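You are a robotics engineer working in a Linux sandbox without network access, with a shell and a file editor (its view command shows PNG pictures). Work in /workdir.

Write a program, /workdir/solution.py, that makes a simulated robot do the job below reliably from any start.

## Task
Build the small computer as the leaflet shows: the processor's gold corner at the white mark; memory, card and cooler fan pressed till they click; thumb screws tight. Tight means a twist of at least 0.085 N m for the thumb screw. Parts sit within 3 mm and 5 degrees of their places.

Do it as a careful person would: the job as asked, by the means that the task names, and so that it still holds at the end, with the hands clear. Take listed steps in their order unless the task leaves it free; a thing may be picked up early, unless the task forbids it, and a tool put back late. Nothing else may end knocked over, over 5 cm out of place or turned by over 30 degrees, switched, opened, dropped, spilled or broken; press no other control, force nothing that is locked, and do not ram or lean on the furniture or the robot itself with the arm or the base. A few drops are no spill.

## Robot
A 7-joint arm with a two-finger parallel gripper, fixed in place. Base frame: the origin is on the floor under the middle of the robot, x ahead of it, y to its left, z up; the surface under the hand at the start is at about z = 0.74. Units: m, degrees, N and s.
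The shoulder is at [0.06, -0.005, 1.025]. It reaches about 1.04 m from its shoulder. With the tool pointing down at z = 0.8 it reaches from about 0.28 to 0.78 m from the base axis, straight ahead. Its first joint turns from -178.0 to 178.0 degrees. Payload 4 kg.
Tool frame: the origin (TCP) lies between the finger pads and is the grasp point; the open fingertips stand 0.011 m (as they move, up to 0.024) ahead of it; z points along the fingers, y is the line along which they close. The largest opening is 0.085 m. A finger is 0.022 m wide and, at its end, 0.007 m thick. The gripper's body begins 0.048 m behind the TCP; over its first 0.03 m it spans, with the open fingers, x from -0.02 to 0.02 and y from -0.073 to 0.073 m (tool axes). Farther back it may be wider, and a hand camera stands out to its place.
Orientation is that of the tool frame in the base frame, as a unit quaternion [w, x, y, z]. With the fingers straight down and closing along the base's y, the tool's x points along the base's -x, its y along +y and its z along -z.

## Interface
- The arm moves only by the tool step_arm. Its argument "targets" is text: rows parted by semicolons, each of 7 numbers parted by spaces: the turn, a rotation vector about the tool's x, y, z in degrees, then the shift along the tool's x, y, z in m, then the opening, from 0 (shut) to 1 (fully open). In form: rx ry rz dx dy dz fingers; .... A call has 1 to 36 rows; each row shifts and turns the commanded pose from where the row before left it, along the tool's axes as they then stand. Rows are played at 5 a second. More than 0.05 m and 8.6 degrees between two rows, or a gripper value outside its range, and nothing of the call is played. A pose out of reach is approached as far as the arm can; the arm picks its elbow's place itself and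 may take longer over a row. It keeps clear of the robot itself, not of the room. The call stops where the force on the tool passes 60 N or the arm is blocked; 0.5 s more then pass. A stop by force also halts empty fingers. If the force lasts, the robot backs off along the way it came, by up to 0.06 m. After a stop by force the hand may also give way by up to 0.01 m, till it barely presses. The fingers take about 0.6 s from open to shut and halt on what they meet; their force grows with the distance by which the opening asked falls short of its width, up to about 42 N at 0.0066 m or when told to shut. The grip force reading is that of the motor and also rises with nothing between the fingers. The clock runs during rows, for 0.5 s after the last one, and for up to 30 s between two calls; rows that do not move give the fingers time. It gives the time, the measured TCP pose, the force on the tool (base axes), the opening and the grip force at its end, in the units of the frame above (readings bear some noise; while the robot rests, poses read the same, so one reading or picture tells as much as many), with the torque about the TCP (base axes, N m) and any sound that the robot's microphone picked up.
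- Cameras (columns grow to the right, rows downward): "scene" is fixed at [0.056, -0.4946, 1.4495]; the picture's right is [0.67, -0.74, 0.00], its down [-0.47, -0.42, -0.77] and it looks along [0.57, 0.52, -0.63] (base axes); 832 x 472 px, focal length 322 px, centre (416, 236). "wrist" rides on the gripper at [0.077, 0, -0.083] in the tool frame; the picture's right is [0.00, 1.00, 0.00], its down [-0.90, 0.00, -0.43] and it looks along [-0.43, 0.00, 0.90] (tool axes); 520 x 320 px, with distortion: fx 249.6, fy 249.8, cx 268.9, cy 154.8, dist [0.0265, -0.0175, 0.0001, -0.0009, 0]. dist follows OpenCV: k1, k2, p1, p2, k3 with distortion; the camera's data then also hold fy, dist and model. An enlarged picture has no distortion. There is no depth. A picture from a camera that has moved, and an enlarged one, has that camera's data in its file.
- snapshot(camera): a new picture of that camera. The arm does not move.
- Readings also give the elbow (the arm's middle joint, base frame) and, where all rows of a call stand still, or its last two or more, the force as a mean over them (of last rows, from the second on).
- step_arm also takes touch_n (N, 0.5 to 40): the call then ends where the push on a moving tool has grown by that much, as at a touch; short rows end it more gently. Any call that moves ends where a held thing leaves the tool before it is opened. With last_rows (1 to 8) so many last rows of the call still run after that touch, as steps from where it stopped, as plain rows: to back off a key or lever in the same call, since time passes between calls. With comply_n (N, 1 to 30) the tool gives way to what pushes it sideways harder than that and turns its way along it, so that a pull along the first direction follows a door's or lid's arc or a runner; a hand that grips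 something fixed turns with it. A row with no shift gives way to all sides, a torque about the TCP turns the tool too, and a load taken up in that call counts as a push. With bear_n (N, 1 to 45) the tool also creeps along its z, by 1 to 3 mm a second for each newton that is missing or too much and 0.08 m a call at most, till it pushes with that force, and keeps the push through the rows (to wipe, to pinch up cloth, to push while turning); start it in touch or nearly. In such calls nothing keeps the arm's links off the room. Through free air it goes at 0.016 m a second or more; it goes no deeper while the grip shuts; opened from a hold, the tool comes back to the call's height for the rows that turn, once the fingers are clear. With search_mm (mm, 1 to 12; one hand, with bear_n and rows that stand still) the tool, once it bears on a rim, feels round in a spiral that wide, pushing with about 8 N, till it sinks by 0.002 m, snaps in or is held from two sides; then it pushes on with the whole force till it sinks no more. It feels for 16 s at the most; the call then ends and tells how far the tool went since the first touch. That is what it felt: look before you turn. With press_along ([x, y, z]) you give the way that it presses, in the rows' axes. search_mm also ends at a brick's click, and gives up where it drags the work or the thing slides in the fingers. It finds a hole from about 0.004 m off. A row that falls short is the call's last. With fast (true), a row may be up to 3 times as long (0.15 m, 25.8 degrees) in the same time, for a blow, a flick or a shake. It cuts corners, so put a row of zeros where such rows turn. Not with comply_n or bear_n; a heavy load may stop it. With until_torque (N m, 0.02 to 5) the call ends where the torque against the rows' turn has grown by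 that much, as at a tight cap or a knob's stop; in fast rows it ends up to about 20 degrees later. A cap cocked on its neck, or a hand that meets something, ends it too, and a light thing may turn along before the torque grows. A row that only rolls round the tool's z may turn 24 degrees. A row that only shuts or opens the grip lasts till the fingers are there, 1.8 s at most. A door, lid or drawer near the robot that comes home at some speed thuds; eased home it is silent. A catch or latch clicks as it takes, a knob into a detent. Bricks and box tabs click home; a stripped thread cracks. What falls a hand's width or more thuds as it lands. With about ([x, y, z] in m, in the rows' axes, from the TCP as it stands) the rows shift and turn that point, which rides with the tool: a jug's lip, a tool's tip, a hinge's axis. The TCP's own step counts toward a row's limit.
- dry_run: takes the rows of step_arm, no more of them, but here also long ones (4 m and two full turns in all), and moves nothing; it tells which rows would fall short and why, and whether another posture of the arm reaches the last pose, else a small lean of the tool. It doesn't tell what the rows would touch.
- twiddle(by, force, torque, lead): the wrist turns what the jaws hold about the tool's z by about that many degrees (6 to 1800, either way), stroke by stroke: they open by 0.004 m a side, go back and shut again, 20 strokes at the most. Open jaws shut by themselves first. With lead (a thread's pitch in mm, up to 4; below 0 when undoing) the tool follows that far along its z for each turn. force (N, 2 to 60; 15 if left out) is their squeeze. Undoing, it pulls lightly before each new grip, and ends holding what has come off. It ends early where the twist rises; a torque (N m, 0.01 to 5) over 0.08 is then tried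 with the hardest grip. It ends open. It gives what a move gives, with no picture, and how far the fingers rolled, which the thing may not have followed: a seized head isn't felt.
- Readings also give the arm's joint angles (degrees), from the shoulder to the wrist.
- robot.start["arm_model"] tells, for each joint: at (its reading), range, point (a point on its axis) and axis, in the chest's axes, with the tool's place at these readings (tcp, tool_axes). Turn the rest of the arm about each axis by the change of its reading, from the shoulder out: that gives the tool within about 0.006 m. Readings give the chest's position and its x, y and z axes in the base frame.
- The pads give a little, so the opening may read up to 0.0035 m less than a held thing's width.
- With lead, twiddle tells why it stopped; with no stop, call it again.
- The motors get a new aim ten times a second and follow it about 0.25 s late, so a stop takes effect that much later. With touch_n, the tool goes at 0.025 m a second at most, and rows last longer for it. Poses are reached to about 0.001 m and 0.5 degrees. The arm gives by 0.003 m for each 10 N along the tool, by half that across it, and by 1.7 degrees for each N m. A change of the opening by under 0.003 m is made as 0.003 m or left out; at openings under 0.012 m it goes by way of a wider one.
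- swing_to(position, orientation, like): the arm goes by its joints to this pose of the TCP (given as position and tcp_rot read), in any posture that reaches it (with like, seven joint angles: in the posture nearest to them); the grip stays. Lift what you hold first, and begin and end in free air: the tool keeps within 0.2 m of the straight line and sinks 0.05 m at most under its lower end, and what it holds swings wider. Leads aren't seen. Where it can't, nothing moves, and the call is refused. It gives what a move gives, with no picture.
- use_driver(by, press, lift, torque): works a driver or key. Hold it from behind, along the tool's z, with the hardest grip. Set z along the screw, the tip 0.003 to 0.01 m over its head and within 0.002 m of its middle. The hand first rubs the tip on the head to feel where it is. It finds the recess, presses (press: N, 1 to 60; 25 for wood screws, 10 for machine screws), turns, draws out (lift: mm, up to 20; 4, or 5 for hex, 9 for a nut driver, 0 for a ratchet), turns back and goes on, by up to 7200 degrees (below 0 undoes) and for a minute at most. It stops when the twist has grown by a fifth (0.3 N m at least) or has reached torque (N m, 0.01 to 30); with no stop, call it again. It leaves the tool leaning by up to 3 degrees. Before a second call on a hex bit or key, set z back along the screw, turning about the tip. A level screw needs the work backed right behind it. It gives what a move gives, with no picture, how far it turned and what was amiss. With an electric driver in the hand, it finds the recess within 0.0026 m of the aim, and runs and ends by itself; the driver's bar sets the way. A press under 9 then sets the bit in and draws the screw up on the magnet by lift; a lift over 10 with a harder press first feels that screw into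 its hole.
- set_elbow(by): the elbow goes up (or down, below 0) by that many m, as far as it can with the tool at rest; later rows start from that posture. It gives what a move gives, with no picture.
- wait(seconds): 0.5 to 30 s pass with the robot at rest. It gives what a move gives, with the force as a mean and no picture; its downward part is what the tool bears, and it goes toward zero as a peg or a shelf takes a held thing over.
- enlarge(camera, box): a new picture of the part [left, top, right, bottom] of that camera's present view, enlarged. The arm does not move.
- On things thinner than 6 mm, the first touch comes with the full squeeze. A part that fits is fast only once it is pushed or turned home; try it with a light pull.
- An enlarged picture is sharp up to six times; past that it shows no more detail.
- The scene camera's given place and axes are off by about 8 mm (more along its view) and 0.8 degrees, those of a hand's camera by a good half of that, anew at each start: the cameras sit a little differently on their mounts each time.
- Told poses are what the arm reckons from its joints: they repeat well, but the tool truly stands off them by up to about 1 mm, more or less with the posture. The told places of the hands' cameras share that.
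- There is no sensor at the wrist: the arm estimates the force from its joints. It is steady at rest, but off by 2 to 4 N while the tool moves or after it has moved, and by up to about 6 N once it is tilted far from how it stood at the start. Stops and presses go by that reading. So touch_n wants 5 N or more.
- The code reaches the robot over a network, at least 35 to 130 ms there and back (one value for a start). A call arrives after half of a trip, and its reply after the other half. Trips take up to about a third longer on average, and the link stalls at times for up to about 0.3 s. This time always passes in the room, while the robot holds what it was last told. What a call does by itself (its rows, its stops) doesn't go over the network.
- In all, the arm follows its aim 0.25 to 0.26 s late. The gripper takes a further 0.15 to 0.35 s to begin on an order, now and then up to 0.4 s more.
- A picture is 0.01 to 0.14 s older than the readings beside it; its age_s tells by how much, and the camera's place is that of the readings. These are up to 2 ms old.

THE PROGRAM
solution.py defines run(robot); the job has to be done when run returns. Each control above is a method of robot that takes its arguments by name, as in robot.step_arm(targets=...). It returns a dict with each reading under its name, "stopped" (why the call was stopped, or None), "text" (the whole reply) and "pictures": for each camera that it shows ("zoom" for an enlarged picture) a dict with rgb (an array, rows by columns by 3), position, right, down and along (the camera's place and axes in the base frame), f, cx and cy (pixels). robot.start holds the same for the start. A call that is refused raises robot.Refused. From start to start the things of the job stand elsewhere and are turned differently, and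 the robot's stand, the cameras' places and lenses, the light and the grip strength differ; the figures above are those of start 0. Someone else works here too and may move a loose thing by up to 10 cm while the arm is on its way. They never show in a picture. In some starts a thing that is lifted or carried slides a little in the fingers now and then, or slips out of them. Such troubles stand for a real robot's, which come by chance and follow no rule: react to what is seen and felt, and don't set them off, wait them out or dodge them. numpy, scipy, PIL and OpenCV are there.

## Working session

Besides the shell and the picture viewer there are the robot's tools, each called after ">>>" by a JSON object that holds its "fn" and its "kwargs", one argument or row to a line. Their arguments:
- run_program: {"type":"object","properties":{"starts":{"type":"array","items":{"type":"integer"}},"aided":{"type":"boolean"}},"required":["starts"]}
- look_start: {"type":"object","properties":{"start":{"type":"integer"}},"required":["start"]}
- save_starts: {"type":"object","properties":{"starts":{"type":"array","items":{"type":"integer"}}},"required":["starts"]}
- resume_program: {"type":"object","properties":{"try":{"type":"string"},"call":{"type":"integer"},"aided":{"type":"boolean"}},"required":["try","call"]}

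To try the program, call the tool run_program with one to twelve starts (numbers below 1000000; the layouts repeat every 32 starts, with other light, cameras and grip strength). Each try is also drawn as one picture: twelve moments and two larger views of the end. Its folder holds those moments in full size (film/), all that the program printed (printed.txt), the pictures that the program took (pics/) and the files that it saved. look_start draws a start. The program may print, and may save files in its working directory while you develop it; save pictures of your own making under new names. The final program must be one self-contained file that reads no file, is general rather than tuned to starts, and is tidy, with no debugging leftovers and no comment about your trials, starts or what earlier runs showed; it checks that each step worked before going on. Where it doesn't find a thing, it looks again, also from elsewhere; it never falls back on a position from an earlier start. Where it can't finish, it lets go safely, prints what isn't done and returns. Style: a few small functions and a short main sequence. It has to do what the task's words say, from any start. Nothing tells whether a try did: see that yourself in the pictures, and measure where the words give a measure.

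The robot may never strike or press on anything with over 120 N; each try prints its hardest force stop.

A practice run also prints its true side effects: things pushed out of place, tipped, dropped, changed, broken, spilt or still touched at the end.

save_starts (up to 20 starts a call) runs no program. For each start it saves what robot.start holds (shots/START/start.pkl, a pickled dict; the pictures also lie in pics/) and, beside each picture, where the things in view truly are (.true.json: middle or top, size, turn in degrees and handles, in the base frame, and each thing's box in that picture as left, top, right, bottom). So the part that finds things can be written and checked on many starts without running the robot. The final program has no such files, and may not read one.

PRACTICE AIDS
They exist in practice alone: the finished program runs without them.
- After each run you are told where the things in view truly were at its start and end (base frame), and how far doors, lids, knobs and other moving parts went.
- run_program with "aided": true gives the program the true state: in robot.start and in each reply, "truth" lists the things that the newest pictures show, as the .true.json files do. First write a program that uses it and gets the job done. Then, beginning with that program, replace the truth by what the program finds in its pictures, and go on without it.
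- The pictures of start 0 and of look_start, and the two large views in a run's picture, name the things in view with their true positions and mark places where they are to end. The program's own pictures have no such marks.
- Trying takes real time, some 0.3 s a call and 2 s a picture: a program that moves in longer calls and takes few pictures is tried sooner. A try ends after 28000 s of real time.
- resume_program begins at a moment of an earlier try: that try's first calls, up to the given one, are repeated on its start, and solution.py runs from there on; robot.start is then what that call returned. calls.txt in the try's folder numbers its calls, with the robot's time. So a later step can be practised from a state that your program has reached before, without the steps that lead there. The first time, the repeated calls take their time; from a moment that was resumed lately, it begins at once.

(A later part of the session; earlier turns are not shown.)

```bash
cd /workdir && cat src/i_* | cut -c1-200 | head -420
```

```text
# ---------------------------------------------------------------- picking and placing

TIGHT_TORQUE, LAST_TORQUE = 0.12, 0.16


def headroom(tool, solids, pose):
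    """How far the tool has to rise for its fingers to be over a part."""
    return extent(solids, pose)[1, 2] - extent(pads(0), tool)[0, 2]


def backed(tool, length):
    """The tool, drawn up by this length so that its pads slide past what is between them."""
    way = [0, 0, 1] - tool[2, 1] * tool[:3, 1]
    return frame(*length * way / norm(way)) @ tool


def approach(bench, lot, seat, plan):
    """Hovers over a part and measures it from there."""
    arm, solids, pose = bench.arm, lot.kind.solids, lot.pose @ seat
    tool = pose @ plan.hold @ frame(z=-RUN_IN)
    tool = backed(tool, max(headroom(tool, solids, pose) + 5, 0))
    arm.opening = plan.opening + 20
    bench.travel(raised(tool, max(20, TABLE_Z + 105 - tool[2, 3])), rest=4)
    picture = arm.look(corners(solids, pose), 12)
    picture.blockers += bench.things(but=lot)
    shift, turn = 1.5 if lot.loose else 3, 2 * (lot.name != "thumb screw" or abs(pose[2, 2]) < 0.99)
    seen, match = fit([picture], solids, pose, [shift, shift, 0.3, 0, 0, turn], [(lot.solids(but=seat), lot.pose)])
    if match < (0.2 if lot.loose else 0.35):
        raise Trouble("it is not where it was")
    arm.opening = min(plan.opening, plan.width + 3.6) if plan.depth < 5 else plan.opening
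    arm.move(raised(seen @ inv(pose) @ tool, 10))
    return seen, seen @ inv(pose) @ tool


def take(bench, lot, seat, plan):
    """Closes the fingers on a part. For a shallow hold they feel for the depth; that and a rough one are squeezed gently."""
    arm, shallow, hold = bench.arm, plan.depth < 5, plan.hold
    pose, above = approach(bench, lot, seat, plan)
    tool = pose @ hold
    arm.go(above, backed(tool @ frame(z=4 - RUN_IN), 4), backed(tool, 4) if shallow else tool @ frame(z=-4), pace=5.0, touch_n=8)
    if arm.stopped:
        raise Trouble("the fingers met something")
    if shallow:
        arm.align(backed(tool, 4))
        arm.shift((tool - backed(tool, 12))[:3, 3], 0.8, touch_n=5)
    if not shallow or arm.tool[2, 3] < tool[2, 3] - 3:
        arm.align(tool)
        hold = hold @ frame(*offsets(inv(tool) @ arm.tool) * [1, 0, 1, 0, 1, 0])
    note("felt", offsets(inv(tool) @ arm.tool))  #D
    arm.grip(max(plan.width - plan.slack - 2.2, 0) if shallow or plan.slack else 0)
    if not -3 - plan.slack < arm.width - plan.width < 2 or arm.width < 0.3:
        raise Trouble("the fingers did not close on it")
    lot.give_up(seat)
    bench.load, bench.gripped, bench.held, bench.doubtful = lot.kind.solids, inv(hold), inv(hold), lot.loose
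    width = arm.width
    arm.shift([0, 0, 25], 4.0, touch_n=20)
    if arm.stopped or arm.width < width - 2.5 - plan.slack:
        set_down(bench, 28)
        raise Trouble("it does not come up as it should")


def closeups(arm, solids, pose, margin):
    """A picture of a part as a whole, and one of each of its ends."""
    whole = arm.look(corners(solids, pose), margin)
    points = moved(pose, outline(whole, solids, pose).points)
    if not len(points):
        return [whole]
    rows = whole.pixels(moved(inv(whole.pose), points))[:, 1]
    ends = np.sort(rows)[[len(rows) // 12, -1 - len(rows) // 12]]
    return [whole, *(arm.look(points[abs(rows - end) <= 0.25 * np.ptp(ends)], margin) for end in ends)]


def measure_held(bench):
    """Corrects the pose of the part in the hand. Only a clear gain counts as a slide or a turn in the fingers."""
    arm, solids, around = bench.arm, bench.load, bench.things()[:-1]
    pictures = closeups(arm, solids, arm.tool @ bench.held, 45)
    pose = arm.tool @ bench.gripped
    pivot = frame(*moved(arm.tool, [0, 0, fingertip(arm.width) - 6]), rz=yaw_of(arm.tool @ frame(rz=90)) + 90)
    best, match = fit(pictures, solids, pose, [1.2, 0.6, 0, 0, 0, 0.3], around, pivot)
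    guesses = [(raised(pose, -3), [1.2, 0.6, 5, 0, 0, 0.3], 0.1), (raised(arm.tool @ bench.held, -2), [3, 0.6, 5, 0, 5, 0.3], 0.17)]
    if bench.doubtful:
        guesses = [(pose, [2, 0.6, 0, 0, 4, 1], 0.04), *guesses, (arm.tool @ bench.held, [6, 0.6, 6, 1, 12, 2], 0.12)]
    for guess, spread, gain in guesses:
        other, better = fit(pictures, solids, guess, spread, around, pivot)
        if better > match + gain and np.abs(offsets(inv(best) @ other)).max() > 1.5:
            best, match = other, better
    note("held", offsets(inv(pivot) @ best @ inv(pose) @ pivot), match)  #D
    if match < 0.2:
        raise Trouble("it does not sit in the hand as it should")
    bench.held = inv(arm.tool) @ best


def measure_host(bench, step, part):
    """Corrects the pose of the step's host by a picture, in which the part is passed over; gives the height that it shows."""
    lot = step.host if isinstance(step.host, Lot) else None
    solids, pose = (lot.solids(), lot.pose) if lot else (bench.assembly(), bench.case)
    picture = bench.arm.look(corners([box(-90, 90, -90, 90, 0, 1, GREY)], frame(*bench.goal(step)[:3, 3], rz=yaw_of(pose))))
    picture.blockers += [(KINDS[step.name].solids, part)] + (bench.things(but=lot) if lot else [])
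    seen, match = fit([picture], solids, raised(pose, 0.5), [3, 3, 0.5, 0, 0, 1.5] if lot else [2, 2, 1, 0, 0, 0.4])
    if len(outline(picture, solids, seen).points) < (40 if lot else 150):
        return 0.0
    if match < 0.35:
        raise Trouble("its place is not where it was")
    level = raised(seen, pose[2, 3] - seen[2, 3])
    if lot:
        lot.pose = level
    else:
        bench.case = level
    for index, (name, solids, place) in enumerate(bench.built):
        if name == step.host == "cage":
            cage, match = fit([picture], solids, seen @ place, [1, 1, 0, 0, 0, 0.5])
            bench.built[index] = name, solids, inv(seen) @ cage if match > 0.5 else place
    return seen[2, 3] - pose[2, 3]


def height_over(bench, step):
    """How far the held part's middle is over its place."""
    return moved(bench.arm.tool @ bench.held - bench.goal(step), middle_of(bench.load))[2]


def has_entered(bench, step, unloaded):
    """Whether the lowered part is in its place. One that has to click is pressed first, and has to give way where it is snug."""
    arm, height = bench.arm, height_over(bench, step)
    if step.fastening == "click" and height < step.seated + step.snug:
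        arm.press(30, unloaded, bench.held[:3, 3], bench.goal(step)[:3, 3])
        note("then", offsets(inv(bench.goal(step)) @ arm.tool @ bench.held))  #D
    if height_over(bench, step) > min(step.seated, height - step.snug + 2):
        return arm.clicked
    return not step.fastening or arm.clicked or arm.is_caught()


def lower(bench, step, feel_round):
    """Lowers the held part by feel; tells whether it went into its place."""
    arm = bench.arm
    arm.clicked, unloaded = False, arm.force
    arm.shift([0, 0, -height_over(bench, step) - 2.5], 1.2, rest=2, touch_n=7)
    note("depth", offsets(inv(bench.goal(step)) @ arm.tool @ bench.held))  #D
    entered = has_entered(bench, step, unloaded)
    if entered or not feel_round:
        return entered
    arm.play([STILL] * 4, bear_n=10, search_mm=3, press_along=(-arm.tool[2, :3]).tolist())
    arm.shift(0.5 * (arm.force - unloaded) * (not arm.stopped), 3.0, rest=2)
    note("searched", offsets(inv(bench.goal(step)) @ arm.tool @ bench.held))  #D
    if isinstance(step.host, Lot):
        measure_held(bench)
    return has_entered(bench, step, unloaded)


def insert(bench, step):
    """Carries the held part to its place and puts it in, with a new look and a little farther off at each attempt."""
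    arm, plain_attempts = bench.arm, 5 if isinstance(step.host, Lot) else 0
    bench.travel(raised(bench.goal(step) @ inv(bench.held), step.entry + 20), rest=4)
    for attempt in range(-plain_attempts, 7):
        measure_held(bench)
        measure_host(bench, step, arm.tool @ bench.held)
        count = attempt + plain_attempts if attempt < 0 else max(attempt - 1, 0)
        nudge = moved(frame(rz=137.5 * count), [0.5 * np.sqrt(count), 0, step.entry + 3])
        arm.align(frame(*nudge) @ bench.goal(step) @ inv(bench.held))
        if lower(bench, step, attempt >= 0):
            return
        arm.shift([0, 0, 8], 4.0)
        arm.move(raised(bench.goal(step) @ inv(bench.held), step.entry + 20), pace=5.0, rest=4)
    raise Trouble("it does not go into its place")


def release(bench, spare):
    """Opens the fingers a little and draws clear of the part, which counts as lost till it is noted somewhere."""
    arm, solids = bench.arm, bench.load
    bench.lost, bench.load = arm.tool @ bench.held, []
    arm.grip(max(arm.width + spare + 0.5, 13))
    tool = arm.tool @ frame(z=-RUN_IN)
    arm.go(tool, raised(tool, max(headroom(tool, solids, bench.lost) + 6, 0)), pace=5.0, rest=1)


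def set_down(bench, depth):
    """Lowers the held part, by this depth at most, till it rests on something, and lets go of it."""
    arm = bench.arm
    depth = min(depth, extent(CAMERAS + gripper(arm.width), arm.tool)[0, 2] - TABLE_Z)
    arm.shift([0, 0, -depth], 2.5, touch_n=7)
    release(bench, 8.0)


def put_down(bench, step):
    """Sets the held part down, to look at it and take it again from there."""
    if on_table(step):
        bench.travel(raised(bench.goal(step) @ inv(bench.held), 20), rest=4)
        set_down(bench, 45)
    else:
        insert(bench, step)
        release(bench, 8.0)


def tighten(bench, slide):
    """Turns a thumb screw till it is tight, and then a little more; the hand first goes after one that has slid down in it."""
    arm = bench.arm
    if slide > 1.5:
        arm.call("twiddle", by=270, force=15, torque=TIGHT_TORQUE, lead=1.0)
        arm.shift([0, 0, -slide], 3.0)
    for _ in range(6):
        arm.call("twiddle", by=1800, force=15, torque=TIGHT_TORQUE, lead=1.0)
        if arm.stopped:
            break
    if "torque asked" not in str(arm.stopped):
        return False
    arm.call("twiddle", by=90, force=15, torque=LAST_TORQUE, lead=1.0)
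    return True


def press_from_above(bench, step):
    """Presses on the top of a part with the shut fingertips till it clicks."""
    arm, pose = bench.arm, bench.goal(step)
    spot = moved(pose, [0, 0, extent(KINDS[step.name].solids)[1, 2]])
    heading = min((heading_of(arm.tool) + turn for turn in (90, -90)), key=lambda h: abs(wrapped(h - bearing(spot))))
    top = hand_pose(spot, heading) @ frame(z=-fingertip(0))
    arm.opening = 0
    arm.move(raised(top, 30))
    for _ in range(2):
        arm.align(raised(top, 8))
        unloaded = arm.force
        arm.shift([0, 0, -12], 1.2, rest=2, touch_n=6)
        note("top", offsets(inv(top) @ arm.tool))  #D
        arm.press(54, unloaded, [0, 0, fingertip(0)], spot)
        note("top", offsets(inv(top) @ arm.tool), arm.clicked)  #D
        arm.shift([0, 0, 25], 5.0)
        if arm.clicked:
            return
    raise Trouble("it does not click")


def straighten(bench, step, opening):
    """Closes the fingers once more on a part that a press from above may have left leaning in its slot."""
    arm, tool = bench.arm, bench.goal(step) @ inv(bench.gripped)
    arm.opening = opening
    arm.move(raised(tool @ frame(z=-RUN_IN), 15))
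    arm.go(tool @ frame(z=-RUN_IN), tool, pace=5.0, touch_n=8)
    if not arm.stopped:
        arm.align(tool)
        arm.grip(0)
    arm.grip(opening)
    arm.move(tool @ frame(z=-RUN_IN), pace=5.0, rest=1)


def check(bench, step):
    """Looks whether a part sits in its place, and notes it as built."""
    arm, solids = bench.arm, KINDS[step.name].solids
    arm.opening = FULL_OPENING
    arm.move(raised(arm.tool, 45), rest=4)
    height = 0.0
    with suppress(Trouble):
        height = measure_host(bench, step, bench.goal(step))
    goal, case = raised(bench.goal(step), height), raised(bench.case, height)
    pictures, around = closeups(arm, solids, goal, 30), [(bench.assembly(), case)]
    pose, match = fit(pictures, solids, goal, [1.5, 1.5, 0, 0, 0, 1], around)
    askew, better = fit(pictures, solids, raised(goal, 3), [4, 4, 6, 4, 4, 3], around)
    note("result", offsets(inv(goal) @ pose), match, "askew", offsets(inv(goal) @ askew), better)  #D
    unseated = step.entry < 20 and better > match + 0.3 and norm((askew - goal)[:3, 3]) > 3
    if not step.fastening and (match < 0.25 or unseated):
        raise Trouble("it does not sit in its place")
    bench.built.append((step.name, solids, inv(case) @ pose))
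    bench.lost = None


def build_in(bench, step):
    """Puts the held part in its place, fastens it and checks it."""
    arm = bench.arm
    insert(bench, step)
    tight = step.fastening != "screw" or tighten(bench, (bench.held - bench.gripped)[2, 3])
    release(bench, 0.0 if step.fastening == "screw" else 4.0)
    if not tight:
        raise Trouble("it does not get tight")
    if step.fastening == "click" and not arm.clicked:
        opening = arm.opening
        press_from_above(bench, step)
        straighten(bench, step, opening)
    check(bench, step)


def let_go(bench):
    """Leaves the hand empty and clear of things; a part in it is set down as it hangs, if possible on a free spot."""
    arm = bench.arm
    if bench.load:
        low, high = extent(bench.load, arm.tool @ bench.held)
        middle = np.r_[(low + high)[:2] / 2, low[2] - 50]
        for spot in free_spots(bench, norm(high - low) / 2, middle, 1):
            arm.go(*bench.route(frame(*spot, rz=bearing(spot) - bearing(middle)) @ frame(*-middle) @ arm.tool))
        set_down(bench, 200)
    else:
        arm.grip(max(arm.width + 5, 13))
        arm.shift(-RUN_IN * arm.tool[:3, 2], 5.0)
    arm.shift([0, 0, 30], 8.0)


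def is_home(bench, step, pose):
    """Whether a part that was found in this pose needs nothing more."""
    solids, goal = KINDS[step.name].solids, bench.goal(step)
    gaps = [norm(corners(solids, pose @ turn) - corners(solids, goal), axis=1).max() for turn in turns_of(step.name)]
    return not step.fastening and min(gaps) < step.seated - 1.5


def move_part(bench, step, moves):
    """Moves the step's part once: into its place, or where it can be held better. Tells whether it is in its place."""
    lot = locate(bench, step.name)
    seat = min(lot.seats, key=lambda seat: norm((lot.pose @ seat)[:3, 3] - SHOULDER))
    if lot.loose and is_home(bench, step, lot.pose @ seat):
        bench.built.append((step.name, lot.kind.solids, inv(bench.case) @ lot.give_up(seat)))
        return True
    try:
        plan = plan_move(bench, step, lot, seat, moves)
        take(bench, lot, seat, plan)
    except Trouble:
        if not bench.load and bench.lost is None:
            if lot.loose or lot.missed:
                bench.lost = lot.give_up(seat)
            lot.missed = not lot.missed
        raise
    if isinstance(plan.step.host, Lot):
        put_down(bench, plan.step)
        return False
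    try:
        build_in(bench, plan.step)
    except Trouble as trouble:
        if bench.load and not isinstance(trouble, Slipped):
            put_down(bench, plan_rest(bench, step, lot, seat, plan.hold))
        raise
    return True


def install(bench, step):
    """Works on a step till it is done, starting afresh after each trouble."""
    troubles, moves, clear = [], 0, True
    while len(troubles) < 10 and moves < 14:
        try:
            if not clear:
                let_go(bench)
                find_case_again(bench)
            if move_part(bench, step, moves):
                return
            moves, clear = moves + 1, True
        except Trouble as trouble:
            note("TROUBLE", repr(trouble), "call", _L["n"])  #D
            troubles.append(trouble)
            clear = False
            if bench.load and isinstance(trouble, Slipped):
                bench.lost, bench.load = bench.arm.tool @ bench.held, []
    let_go(bench)
    raise Trouble("no hold leads to its place" if clear else troubles[-1])


def prepare(robot):
    arm = Arm(robot)
    bench = Bench(arm, calibrate_camera(arm, find_case(arm)))
    survey(bench)
    return bench


def run(robot):
    done = 0
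    try:
        bench = prepare(robot)
        for step in STEPS:
            install(bench, step)
            done += 1
        bench.arm.shift([0, 0, 80], 20.0)
    except Trouble as trouble:
        if done < len(STEPS):
            print("Stopped at the %s: %s." % (STEPS[done].name, trouble))
            print("Not done:", ", ".join(step.name for step in STEPS[done:]))
```

```bash
cd /workdir && cat src/h_* | cut -c1-200 | head -420; cat dev/e8.py | cut -c1-200 | head -90; cat dev/wrap.py | cut -c1-200 | head -80
```

```text
# ---------------------------------------------------------------- planning a move

Holds = namedtuple("Holds", "tools points widths depths slacks costs")
Plan = namedtuple("Plan", "cost step hold width depth slack opening")
REGRASP_COST, RUN_IN = 12.0, 25.0


def face_holds(handle, face, half):
    """The holds from over one face of a handle, as (tool, point held, width, depth, area of the pad that bears)."""
    pad = np.array([(x, 0, -z) for x in np.arange(-10.5, 11) for z in np.arange(0.25, 37, 0.5) if abs(x) - z < 8.6])
    reach = 10 * int(max(half[0] - 8, 0) / 10)
    for depth, pitch in product([depth for depth in handle.depths if depth <= max(2 * half[2], 6)], np.arange(-60, 61, 7.5)):
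        tip = hand_pose([0, 0, 0], 0, pitch)
        tip = raised(tip, -depth - moved(tip, [(x, 0, z) for x, z in PAD])[:, 2].min())
        x, _, z = moved(tip, pad).T
        x, tool = x[(z < 0) & (z > -2 * half[2])], face @ tip @ frame(z=-fingertip(2 * half[1]))
        for slide in range(-reach, reach + 1, 10):
            slid = tool.copy()
            slid[:3, 3] += (slide - x.mean()) * face[:3, 0]
            yield slid, moved(face, [slide, 0, -depth / 2]), 2 * half[1], depth, (abs(x - x.mean() + slide) < half[0]).sum() / 2


@lru_cache(None)
def holds_of(name):
    """All ways to hold a part that keep the fingers off the rest of it, in the part's frame."""
    kind, found = KINDS[name], []
    for handle, axes in product(kind.handles, Rotation.create_group("O").as_matrix()):
        across, bounds = "xyz"[np.abs(axes[:, 1]).argmax()], np.reshape(handle.bounds, (3, 2))
        if across not in handle.across:
            continue
        half = np.abs(axes.T @ np.ptp(bounds, axis=1)) / 2
        face = frame(*bounds.mean(1) + half[2] * axes[:, 2])
        face[:3, :3] = axes
        fingers = edge_points(hand(2 * half[1] + 1)[:-1], 8.0)
        proud = [solid for solid in kind.solids if np.abs(corners([solid], inv(face))[:, 1]).max() > half[1] + 0.5]
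        for tool, point, width, depth, area in face_holds(handle, face, half):
            if not proud or distance(moved(tool, fingers), proud) > 0.05:
                cost = 80 / np.sqrt(area) + 2 * handle.across.index(across)
                found += [(turn @ tool, moved(turn, point), width, depth, 0, cost) for turn in turns_of(name)]
    return Holds(*map(np.array, zip(*found)))


def rough_holds(name, pose, count):
    """Holds on any two opposite spots of a part in this pose. By their slack it turns as the fingers close."""
    solids, aspects, random, found = KINDS[name].solids, aspects_of(name), np.random.default_rng(), []
    spots, normals = (np.swapaxes(field[:, :, :12], 1, 2).reshape(-1, 3) for field in (aspects.spots, aspects.normals))
    behind = (spots * normals).sum(1)[:, None] - normals @ spots.T
    opposite = (normals @ normals.T < -0.95) & (behind > 0) & (cdist(spots, spots) ** 2 - behind ** 2 < 6)
    spots = moved(pose, spots + middle_of(solids))
    skin = np.r_[spots, moved(pose, edge_points(solids, 2.0))]
    for pair in spots[random.choice(np.argwhere(opposite & (abs(normals @ pose[2, :3]) < 0.9)), count)]:
        x, y, z = pair[0] - pair[1]
        heading, roll = np.degrees([np.arctan2(-x, y), np.arctan2(z, np.hypot(x, y)) * min(random.uniform(0, 1.5), 1)])
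        tip = (hand_pose(pair.mean(0), heading + random.laplace(0, 5)) @ frame(rx=roll + random.laplace(0, 3))
               @ frame(ry=random.normal(0, 30)) @ frame(random.uniform(-9, 9), 0, 1 + random.exponential(5)))
        ends, points = moved(inv(tip), pair), moved(inv(tip), skin)
        margin, between = min(11 - abs(ends[:, 0]).max(), -ends[:, 2].max()), points[(abs(points[:, 0]) < 12) & (points[:, 2] < 1)]
        if margin > 1 and between[:, 2].min() > -37 and np.ptp(between[:, 1]) < min(np.ptp(ends[:, 1]) + 9, FULL_OPENING - 6):
            width, slack = np.ptp(between[:, 1]), np.ptp(between[:, 1]) - np.ptp(ends[:, 1])
            tool = inv(pose) @ tip @ frame(0, between[:, 1].min() + width / 2, -fingertip(width))
            found.append((tool, moved(inv(pose), pair.mean(0)), width, 10, slack + 0.1, 8 + slack + 16 / margin))
    return Holds(*map(np.array, zip(*found)))


def strain(name, holds, pose, steepest=62):
    """What each hold costs with the part in this pose; endless where the arm or the table rule it out."""
    costs = np.full(len(holds.costs), np.inf)
    some = np.flatnonzero(holds.tools[:, :3, 2] @ pose[2, :3] < -np.cos(np.radians(steepest)))
    tools = pose @ holds.tools[some]
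    lean, roll = lean_of(tools), wrist_roll(tools)
    lowest = np.c_[pad_points(tools, holds.widths[some])[..., 2], tools[:, 2, :3] @ corners(CAMERAS).T + tools[:, 2, 3:]].min(1)
    possible = (abs(roll) < 165 - 0.8 * lean) & (lowest > TABLE_Z + 0.1)
    possible &= reachable(tools) & reachable(raised(tools @ frame(z=-RUN_IN), 90))
    lever = norm((holds.points[some] - middle_of(KINDS[name].solids)) @ pose[:2, :3].T, axis=1)
    costs[some[possible]] = (lean / 16 + 1.5 * (lean / 45) ** 4 + (lever / 21) ** 2 + (roll / 130) ** 4)[possible]
    return costs


@lru_cache(None)
def hand_shape(width):
    return CAMERAS + hand(width), edge_points(CAMERAS + hand(width)), corners(CAMERAS + gripper(width))


def clearance(width, tool, solids):
    """The gap between the hand, at this opening, and the solids. Only the pads may come near the table."""
    own, edges, body = hand_shape(round(2 * width) / 2)
    spine = moved(tool, [[0, 0, z] for z in (0, -80, -160, -280)])
    near = [solid for solid in solids if (spine @ solid.normals.T - solid.limits).max(1).min() < 120] or solids
    return min(distance(moved(tool, edges), near), distance(corners(near, inv(tool)), own), moved(tool, body)[:, 2].min() - TABLE_Z)


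def obstacles(bench, lot, seat):
    """All solids that the hand must keep off while it moves the part in this seat."""
    things = [*bench.things(but=lot), (lot.solids(but=seat), lot.pose), (SURROUNDINGS, bench.case)]
    return [solid for thing in things for solid in placed(*thing)]


def rest_step(lot, seat):
    """The step that puts a part down in this seat."""
    sunk = max(extent(lot.stand)[1, 2] - extent(lot.kind.solids, seat)[0, 2], 0) if lot.stand else 0
    return Step(lot.name, lot, seat, sunk + 1, 0.6 * sunk if sunk > 2 else 10)


def on_table(step):
    return isinstance(step.host, Lot) and not step.host.stand


def free_spots(bench, radius, near, count=2):
    """Places on the table, well within reach, where a part has room all round."""
    spots = moved(bench.case, [(x, y, TABLE_Z - FLOOR_Z) for x in range(-440, 481, 20) for y in range(-180, 181, 20)])
    outlines = [footprint(*thing) for thing in bench.things()]
    room = np.array([min(-cv2.pointPolygonTest(line, spot[:2].tolist(), True) for line in outlines) for spot in spots]) - radius
    inside = moved(inv(bench.case), spots)[:, 1] - extent(TABLE_TOP)[0, 1] - radius
    merit = np.minimum(room, 70) + np.minimum(inside, 80) / 2
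    merit -= abs(norm((spots - SHOULDER)[:, :2], axis=1) - 480) / 3 + norm(spots - near, axis=1) / 15
    merit[(room < 10) | (inside < 25)] = -np.inf
    for _ in range(count):
        if merit.max() > -np.inf:
            best = spots[merit.argmax()]
            merit[norm(spots - best, axis=1) < 150] = -np.inf
            yield best


def rests(bench, name, origin, leaving):
    """The steps that would put a part down for another hold: in the vacant slots of its stand, or on the table."""
    kind, steps = KINDS[name], []
    for lot in bench.lots:
        if lot.name == name and lot.stand and lot.pose is not None:
            taken = [extent(kind.solids, seat).mean(0) for seat in lot.seats if seat is not leaving]
            for seat, slot in product(kind.seats, kind.slots):
                if all(norm((middle - seat[:3, 3])[:2]) > 15 for middle in taken):
                    steps += [rest_step(lot, frame(*seat[:3, 3]) @ frame(rz=turn) @ frame(*-seat[:3, 3]) @ seat @ slot)
                              for turn in (0, 180)]
    for spot in free_spots(bench, norm(np.ptp(extent(kind.solids), axis=0)) / 2, origin.pose[:3, 3]):
        for side, yaw in product(kind.sides, range(0, 360, 45)):
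            steps.append(rest_step(Lot(name, frame(*spot, rz=bearing(spot) + yaw), []), lying(name, side)))
    return steps


def onward_costs(bench, step, lot, seat, moves):
    """The steps that could take a part on, each with the cost of the way from there to its goal."""
    goals = [step._replace(place=step.place @ turn) for turn in turns_of(step.name)]
    targets, holds = goals + rests(bench, step.name, lot, seat), holds_of(step.name)
    strains = np.array([strain(step.name, holds, bench.goal(target), 1 if target.fastening == "screw" else 62) for target in targets])
    onward = np.r_[np.zeros(len(goals)), np.full(len(targets) - len(goals), np.inf)]
    for _ in range(4):
        by_hold = (strains + onward[:, None]).min(0) + holds.costs
        onward[len(goals):] = REGRASP_COST * (1 + moves) + (strains[len(goals):] + by_hold).min(1)
    return targets, onward, strains


def best_plan(bench, pose, solids, holds, targets, costs):
    """The plainest of the holds and targets, with the costs given for each pair, that leaves the hand room at both ends."""
    name, best = targets[0].name, Plan(np.inf, *[None] * 6)
    costs = costs + holds.costs + strain(name, holds, pose)
    order = np.argsort(costs.min(0))[:np.isfinite(costs).any(0).sum()]
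    near = [solid for solid in solids if distance(moved(pose, edge_points(KINDS[name].solids)), [solid]) < 20]
    tips = pad_points(pose @ holds.tools[order], holds.widths[order] + 3)
    order = order[np.broadcast_to(distance(tips, near), order.shape) > 0.3]
    for k in order[np.unique(np.geomspace(1, len(order) + 1, 1500).astype(int))[:-1] - 1]:
        width = holds.widths[k]
        if costs[:, k].min() >= best.cost:
            break
        room = clearance(width, pose @ holds.tools[k], solids)
        for spare, enough in ((12, 2), (5, 1), (3, 0.3)) * int(room > 0.3):
            opening = np.clip(width + spare, 13, FULL_OPENING)
            gap = min(room, clearance(opening, pose @ holds.tools[k], solids))
            if gap > enough:
                break
        else:
            continue
        for t in np.argsort(costs[:, k])[:20]:
            cost = costs[t, k] + 30 / spare ** 2 + 2 * max(3 - gap, 0)
            if cost >= best.cost:
                break
            there = clearance(max(width + 4, 13), bench.goal(targets[t]) @ holds.tools[k], solids)
            cost += 2 * max(1.5 - there, 0)
            if there > -1.2 and cost < best.cost:
                best = Plan(cost, targets[t], holds.tools[k], width, holds.depths[k], holds.slacks[k], opening)
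    return best


def plan_move(bench, step, lot, seat, moves):
    """How to hold a part and where to take it. One that lies awkwardly is taken anyhow and laid on the table."""
    name, pose, solids = step.name, lot.pose @ seat, obstacles(bench, lot, seat)
    targets, onward, strains = onward_costs(bench, step, lot, seat, moves)
    plans = [best_plan(bench, pose, solids, holds_of(name), targets, strains + onward[:, None])]
    spots = [(target._replace(place=raised(target.place, 10)), cost) for target, cost in zip(targets, onward) if on_table(target)]
    spots += [(target._replace(place=raised(lying(name, frame(*-pose[:3, 3]) @ pose), 10)), 200) for target, _ in spots[::5]]
    for count in (8000, 60000) if lot.loose and spots else ():
        holds = rough_holds(name, pose, count)
        costs = np.array([strain(name, holds, bench.goal(target)) + cost for target, cost in spots])
        plans.append(best_plan(bench, pose, solids, holds, [target for target, _ in spots], costs))
        if any(plan.step for plan in plans):
            break
    plan = min(plans, key=lambda plan: plan.cost)
    if plan.step is None:
        raise Trouble("there is no way to take hold of it")
    return plan


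def plan_rest(bench, step, lot, seat, hold):
    """The step that puts down a part which was taken with this hold and does not go into its place."""
    targets, onward, strains = onward_costs(bench, step, lot, seat, 0)
    allowed = (holds_of(step.name).tools == hold).all((1, 2)) & (onward[:, None] > 0)
    plan = best_plan(bench, lot.pose @ seat, obstacles(bench, lot, seat), holds_of(step.name), targets,
                     np.where(allowed, strains + onward[:, None], np.inf))
    return plan.step or rest_step(lot, seat)


# practice drops with recovery: the first carry of the chosen steps lets go on the way
_ins8, _inst8, _tig8 = insert, install, tighten
_L['dropped'] = set()
def insert(bench, step):
    arm = bench.arm; k0 = _L['k'] - 1
    if k0 in CFG.get('drop', ()) and k0 not in _L['dropped']:
        _L['dropped'].add(k0); rng = np.random.default_rng(int(arm.lens['f'] * 1000) + CFG.get('seed', 0) + 77 * k0)
        poses = arm.path(bench.route(raised(bench.goal(step) @ inv(bench.held), step.entry + 20))); n = len(poses)
        k = int(rng.integers(1, max(n - 5, 2))); rows = [offsets(inv(a) @ b) for a, b in zip(poses, poses[1:])]
        tilt = np.r_[0, 0, 0, rng.normal() * 3, rng.normal() * 3, 0]
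        arm.play(rows[:k - 1] + [rows[k - 1] + tilt * (norm(tilt) + norm(rows[k - 1][3:]) < 8)])
        arm.opening = min(arm.width + 14, FULL_OPENING); arm.play(rows[k:k + 4] + [STILL] * 2)
        note('   dropped at row', k, 'of', n); raise Slipped('practice')
    return _ins8(bench, step)
def tighten(bench, slide):
    if CFG.get('tight'): return _tig8(bench, slide)
    bench.arm.call('twiddle', by=200, force=15, lead=1.0); return True
def install(bench, step):
    k = _L['k']
    if step.host not in [n for n, _, _ in bench.built] or step.name == 'heatsink' and 'processor' not in [n for n, _, _ in bench.built]: _L['k'] += 1; return
    try: return _inst8(bench, step)
    except Trouble as t:
        note('GAVE UP', k, repr(t)); print('gave up', k, step.name); bench.lost = None; bench.load = []; bench.lots = [l for l in bench.lots if not l.loose]


# ======== DEV ONLY ========
import os, sys, time, pickle, traceback, inspect as _insp, json
np.set_printoptions(suppress=True, linewidth=220, precision=2)
cv2.setNumThreads(1)
_L = {'f': None, 'n': 0, 'pic': 0, 'truth': {}, 't': 0}
_dbg = []
def note(*a):
    if _L['f'] is None: _L['f'] = open('log.txt', 'w')
    print(*[np.round(x, 2) if isinstance(x, (float, np.ndarray, np.floating)) else x for x in a], file=_L['f'], flush=True)
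_fit = fit
def fit(pictures, solids, pose, spread, around=(), pivot=None):
    t = time.process_time(); q, m = _fit(pictures, solids, pose, spread, around, pivot); who = _insp.stack(0)[1].function
    if who.startswith('<'): who = _insp.stack(0)[2].function
    _L['pic'] += 1
    if who != 'best_pose': note('   fit#%d' % _L['pic'], who, 'd', offsets(inv(pose) @ q), 'm', m, 'cpu %.1f' % (time.process_time() - t))
    if who not in ('survey', 'confirm', 'sight_pads', 'best_pose'):
        ims, pks = [], []; tup = lambda S: [tuple(s) for s in S]
        for p in pictures:
            l = outline(p, solids, q, around, 6); im = p.rgb[..., ::-1].astype(np.uint8).copy()
            if len(l.points):
                uv = p.pixels(moved(inv(p.pose) @ q, l.points)); g, w = edge_gaps(l, uv, 1.2)
                for u, k in zip(uv, w): cv2.circle(im, (int(u[0] * 16), int(u[1] * 16)), 13, (0, 255, 0) if k > .4 else (255, 0, 255), -1, cv2.LINE_AA, 4)
            ims.append(cv2.resize(im, (520, 320))); pk = dict(p.__dict__); pk['rgb'] = p.rgb.astype(np.uint8); pk['blockers'] = [(tup(S), w) for S, w in p.blockers]; pks.append(pk)
        os.makedirs('fits', exist_ok=True); cv2.imwrite('fits/%03d.jpg' % _L['pic'], np.hstack(ims))
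        pickle.dump((pks, tup(solids), pose, spread, [(tup(S), w) for S, w in around], q, m), open('fits/%03d.pkl' % _L['pic'], 'wb'))
    return q, m
_ce = colour_errors
def colour_errors(*a):
    e = _ce(*a); note('   colour_errors', e); return e
_pg = plan_move
def plan_move(bench, step, lot, seat, moves):
    t = time.process_time(); p = _pg(bench, step, lot, seat, moves); h = p.step.host
    note('   plan', h if isinstance(h, str) else ('STAND' if h.stand else 'TABLE', p.step.place[2, :3].round(1)), 'hold', p.hold[:3, 3], p.hold[:3, 2], 'lean %.0f %.0f' % (lean_of(lot.pose @ seat @ p.
NAMES={'mainboard':'small mainboard','power unit':'slim power unit','memory':'blue memory module','thumb screw':'thumb screw','cooler fan':'cooler fan','processor':'new processor','cage':'twin drive c
def _pk(p):
    d = dict(p.__dict__); d['rgb'] = p.rgb.astype(np.uint8); d['blockers'] = [([tuple(s) for s in S], w) for S, w in p.blockers]; return d
def _true(name, near):
    for n in sorted(_L['truth'], reverse=True)[:6]:
        c = [t for t in _L['truth'][n] if t['name'] == NAMES[name]]
        if c: return sorted(c, key=lambda t: (t['tilt'] < 5 and any(norm(1000 * np.array(t['centre']) - q) < 6 for q in _L.get('known', ())), norm(1000 * np.array(t['centre'][:2]) - near[:2])))[0]
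def _draw(p, solids, q, around=()):
    l = outline(p, solids, q, around, 5); im = p.rgb[..., ::-1].astype(np.uint8).copy()
    if len(l.points):
        uv = p.pixels(moved(inv(p.pose) @ q, l.points)); g, w = edge_gaps(l, uv, 1.2)
        for u, k in zip(uv, w): cv2.circle(im, (int(u[0] * 16), int(u[1] * 16)), 13, (0, 255, 0) if k > .4 else (255, 0, 255), -1, cv2.LINE_AA, 4)
    return cv2.resize(im, (520, 320))
def _dump(bench, name, wide, close, pose, match):
    S = KINDS[name].solids; c = moved(pose, extent(S).mean(0)); _L['dump'] = _L.get('dump', 0) + 1; t = _true(name, c)
    note('   FOUND', _L['dump'], name, moved(inv(bench.case), c).round(0), 'up', pose[2, :3].round(2), 'm', match, t and ('true off', (1000 * np.array(t['centre']) - c).round(1), 'tilt', t['tilt'], ro
    cv2.imwrite('found%02d.jpg' % _L['dump'], np.hstack([_draw(p, S, pose, bench.things()[:-1]) for p in close[:2]]))
    pickle.dump(dict(name=name, lost=bench.lost, wide=[_pk(p) for p in wide], near=[_pk(p) for p in close], truth=t, case=bench.case, pose=pose, things=[([tuple(s) for s in S], w) for S, w in bench.th
_fl = find_lost
def find_lost(bench, name):
    _save(bench, _L['k'] - 1, 'find%02d.pkl' % (_L.get('dump', 0) + 1)); note('   SEARCH', _L.get('dump', 0) + 1, 'after call', _L['n']); return _fl(bench, name)
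class Spy:
    def __init__(s, robot): s.robot = robot; s.start = robot.start; s.Refused = robot.Refused
    def __getattr__(s, name):
        def call(**k):
            who = [f.function for f in _insp.stack(0)[2:8]]
            r = getattr(s.robot, name)(**k); _L['n'] += 1
            for t in r.get('truth') or []: _L['truth'].setdefault(_L['n'], []).append({a: b for a, b in t.items() if 'box' not in a})
            if 'position' in r:
                _L['t'] = r.get('time', _L['t']); extra = {a: b for a, b in k.items() if a not in ('targets', 'position', 'orientation', 'like', 'press_along')}
                odd = [l for l in r['text'].split('\n') if not l.split(':')[0] in ('time', 'position', 'tcp_rot', 'wrist_force', 'moment', 'gripper_width', 'grasp_force', 'joint angles', 'elbow', 'che
                note('  c%d' % _L['n'], '%.0fs' % _L['t'], name if name != 'step_arm' else '<'.join(w for w in who[1:4]), len(k.get('targets', '').split(';')), extra or '', 1000 * np.array(r['position
            return r
        return call
def _save(bench, k, file=None):
    a = bench.arm
    pickle.dump(dict(k=k, n=_L['n'], camera=a.camera, mount=a.mount, lens=a.lens, opening=a.opening,
                     bench={key: v for key, v in bench.__dict__.items() if key not in ('arm', 'built', 'lots', 'load')}, lots=[(l.name, l.pose, l.seats, not l.loose) for l in bench.lots], built=[(n, p
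_prepare, _install = prepare, install
def prepare(robot):
    if CFG.get('resume'):
        st = pickle.load(open(CFG['resume'], 'rb')); a = Arm.__new__(Arm); a.robot, a.clicked = robot, False
        a.read(robot.wait(seconds=0.5)); a.camera, a.mount, a.lens, a.opening = st['camera'], st['mount'], st['lens'], st['opening']
        bench = Bench(a, None); bench.lots = []
        for n, p, seats, kit in st['lots']: l = Lot(n, p, None if kit or 'lost' not in st['bench'] else seats); l.seats = seats; bench.lots.append(l)
```

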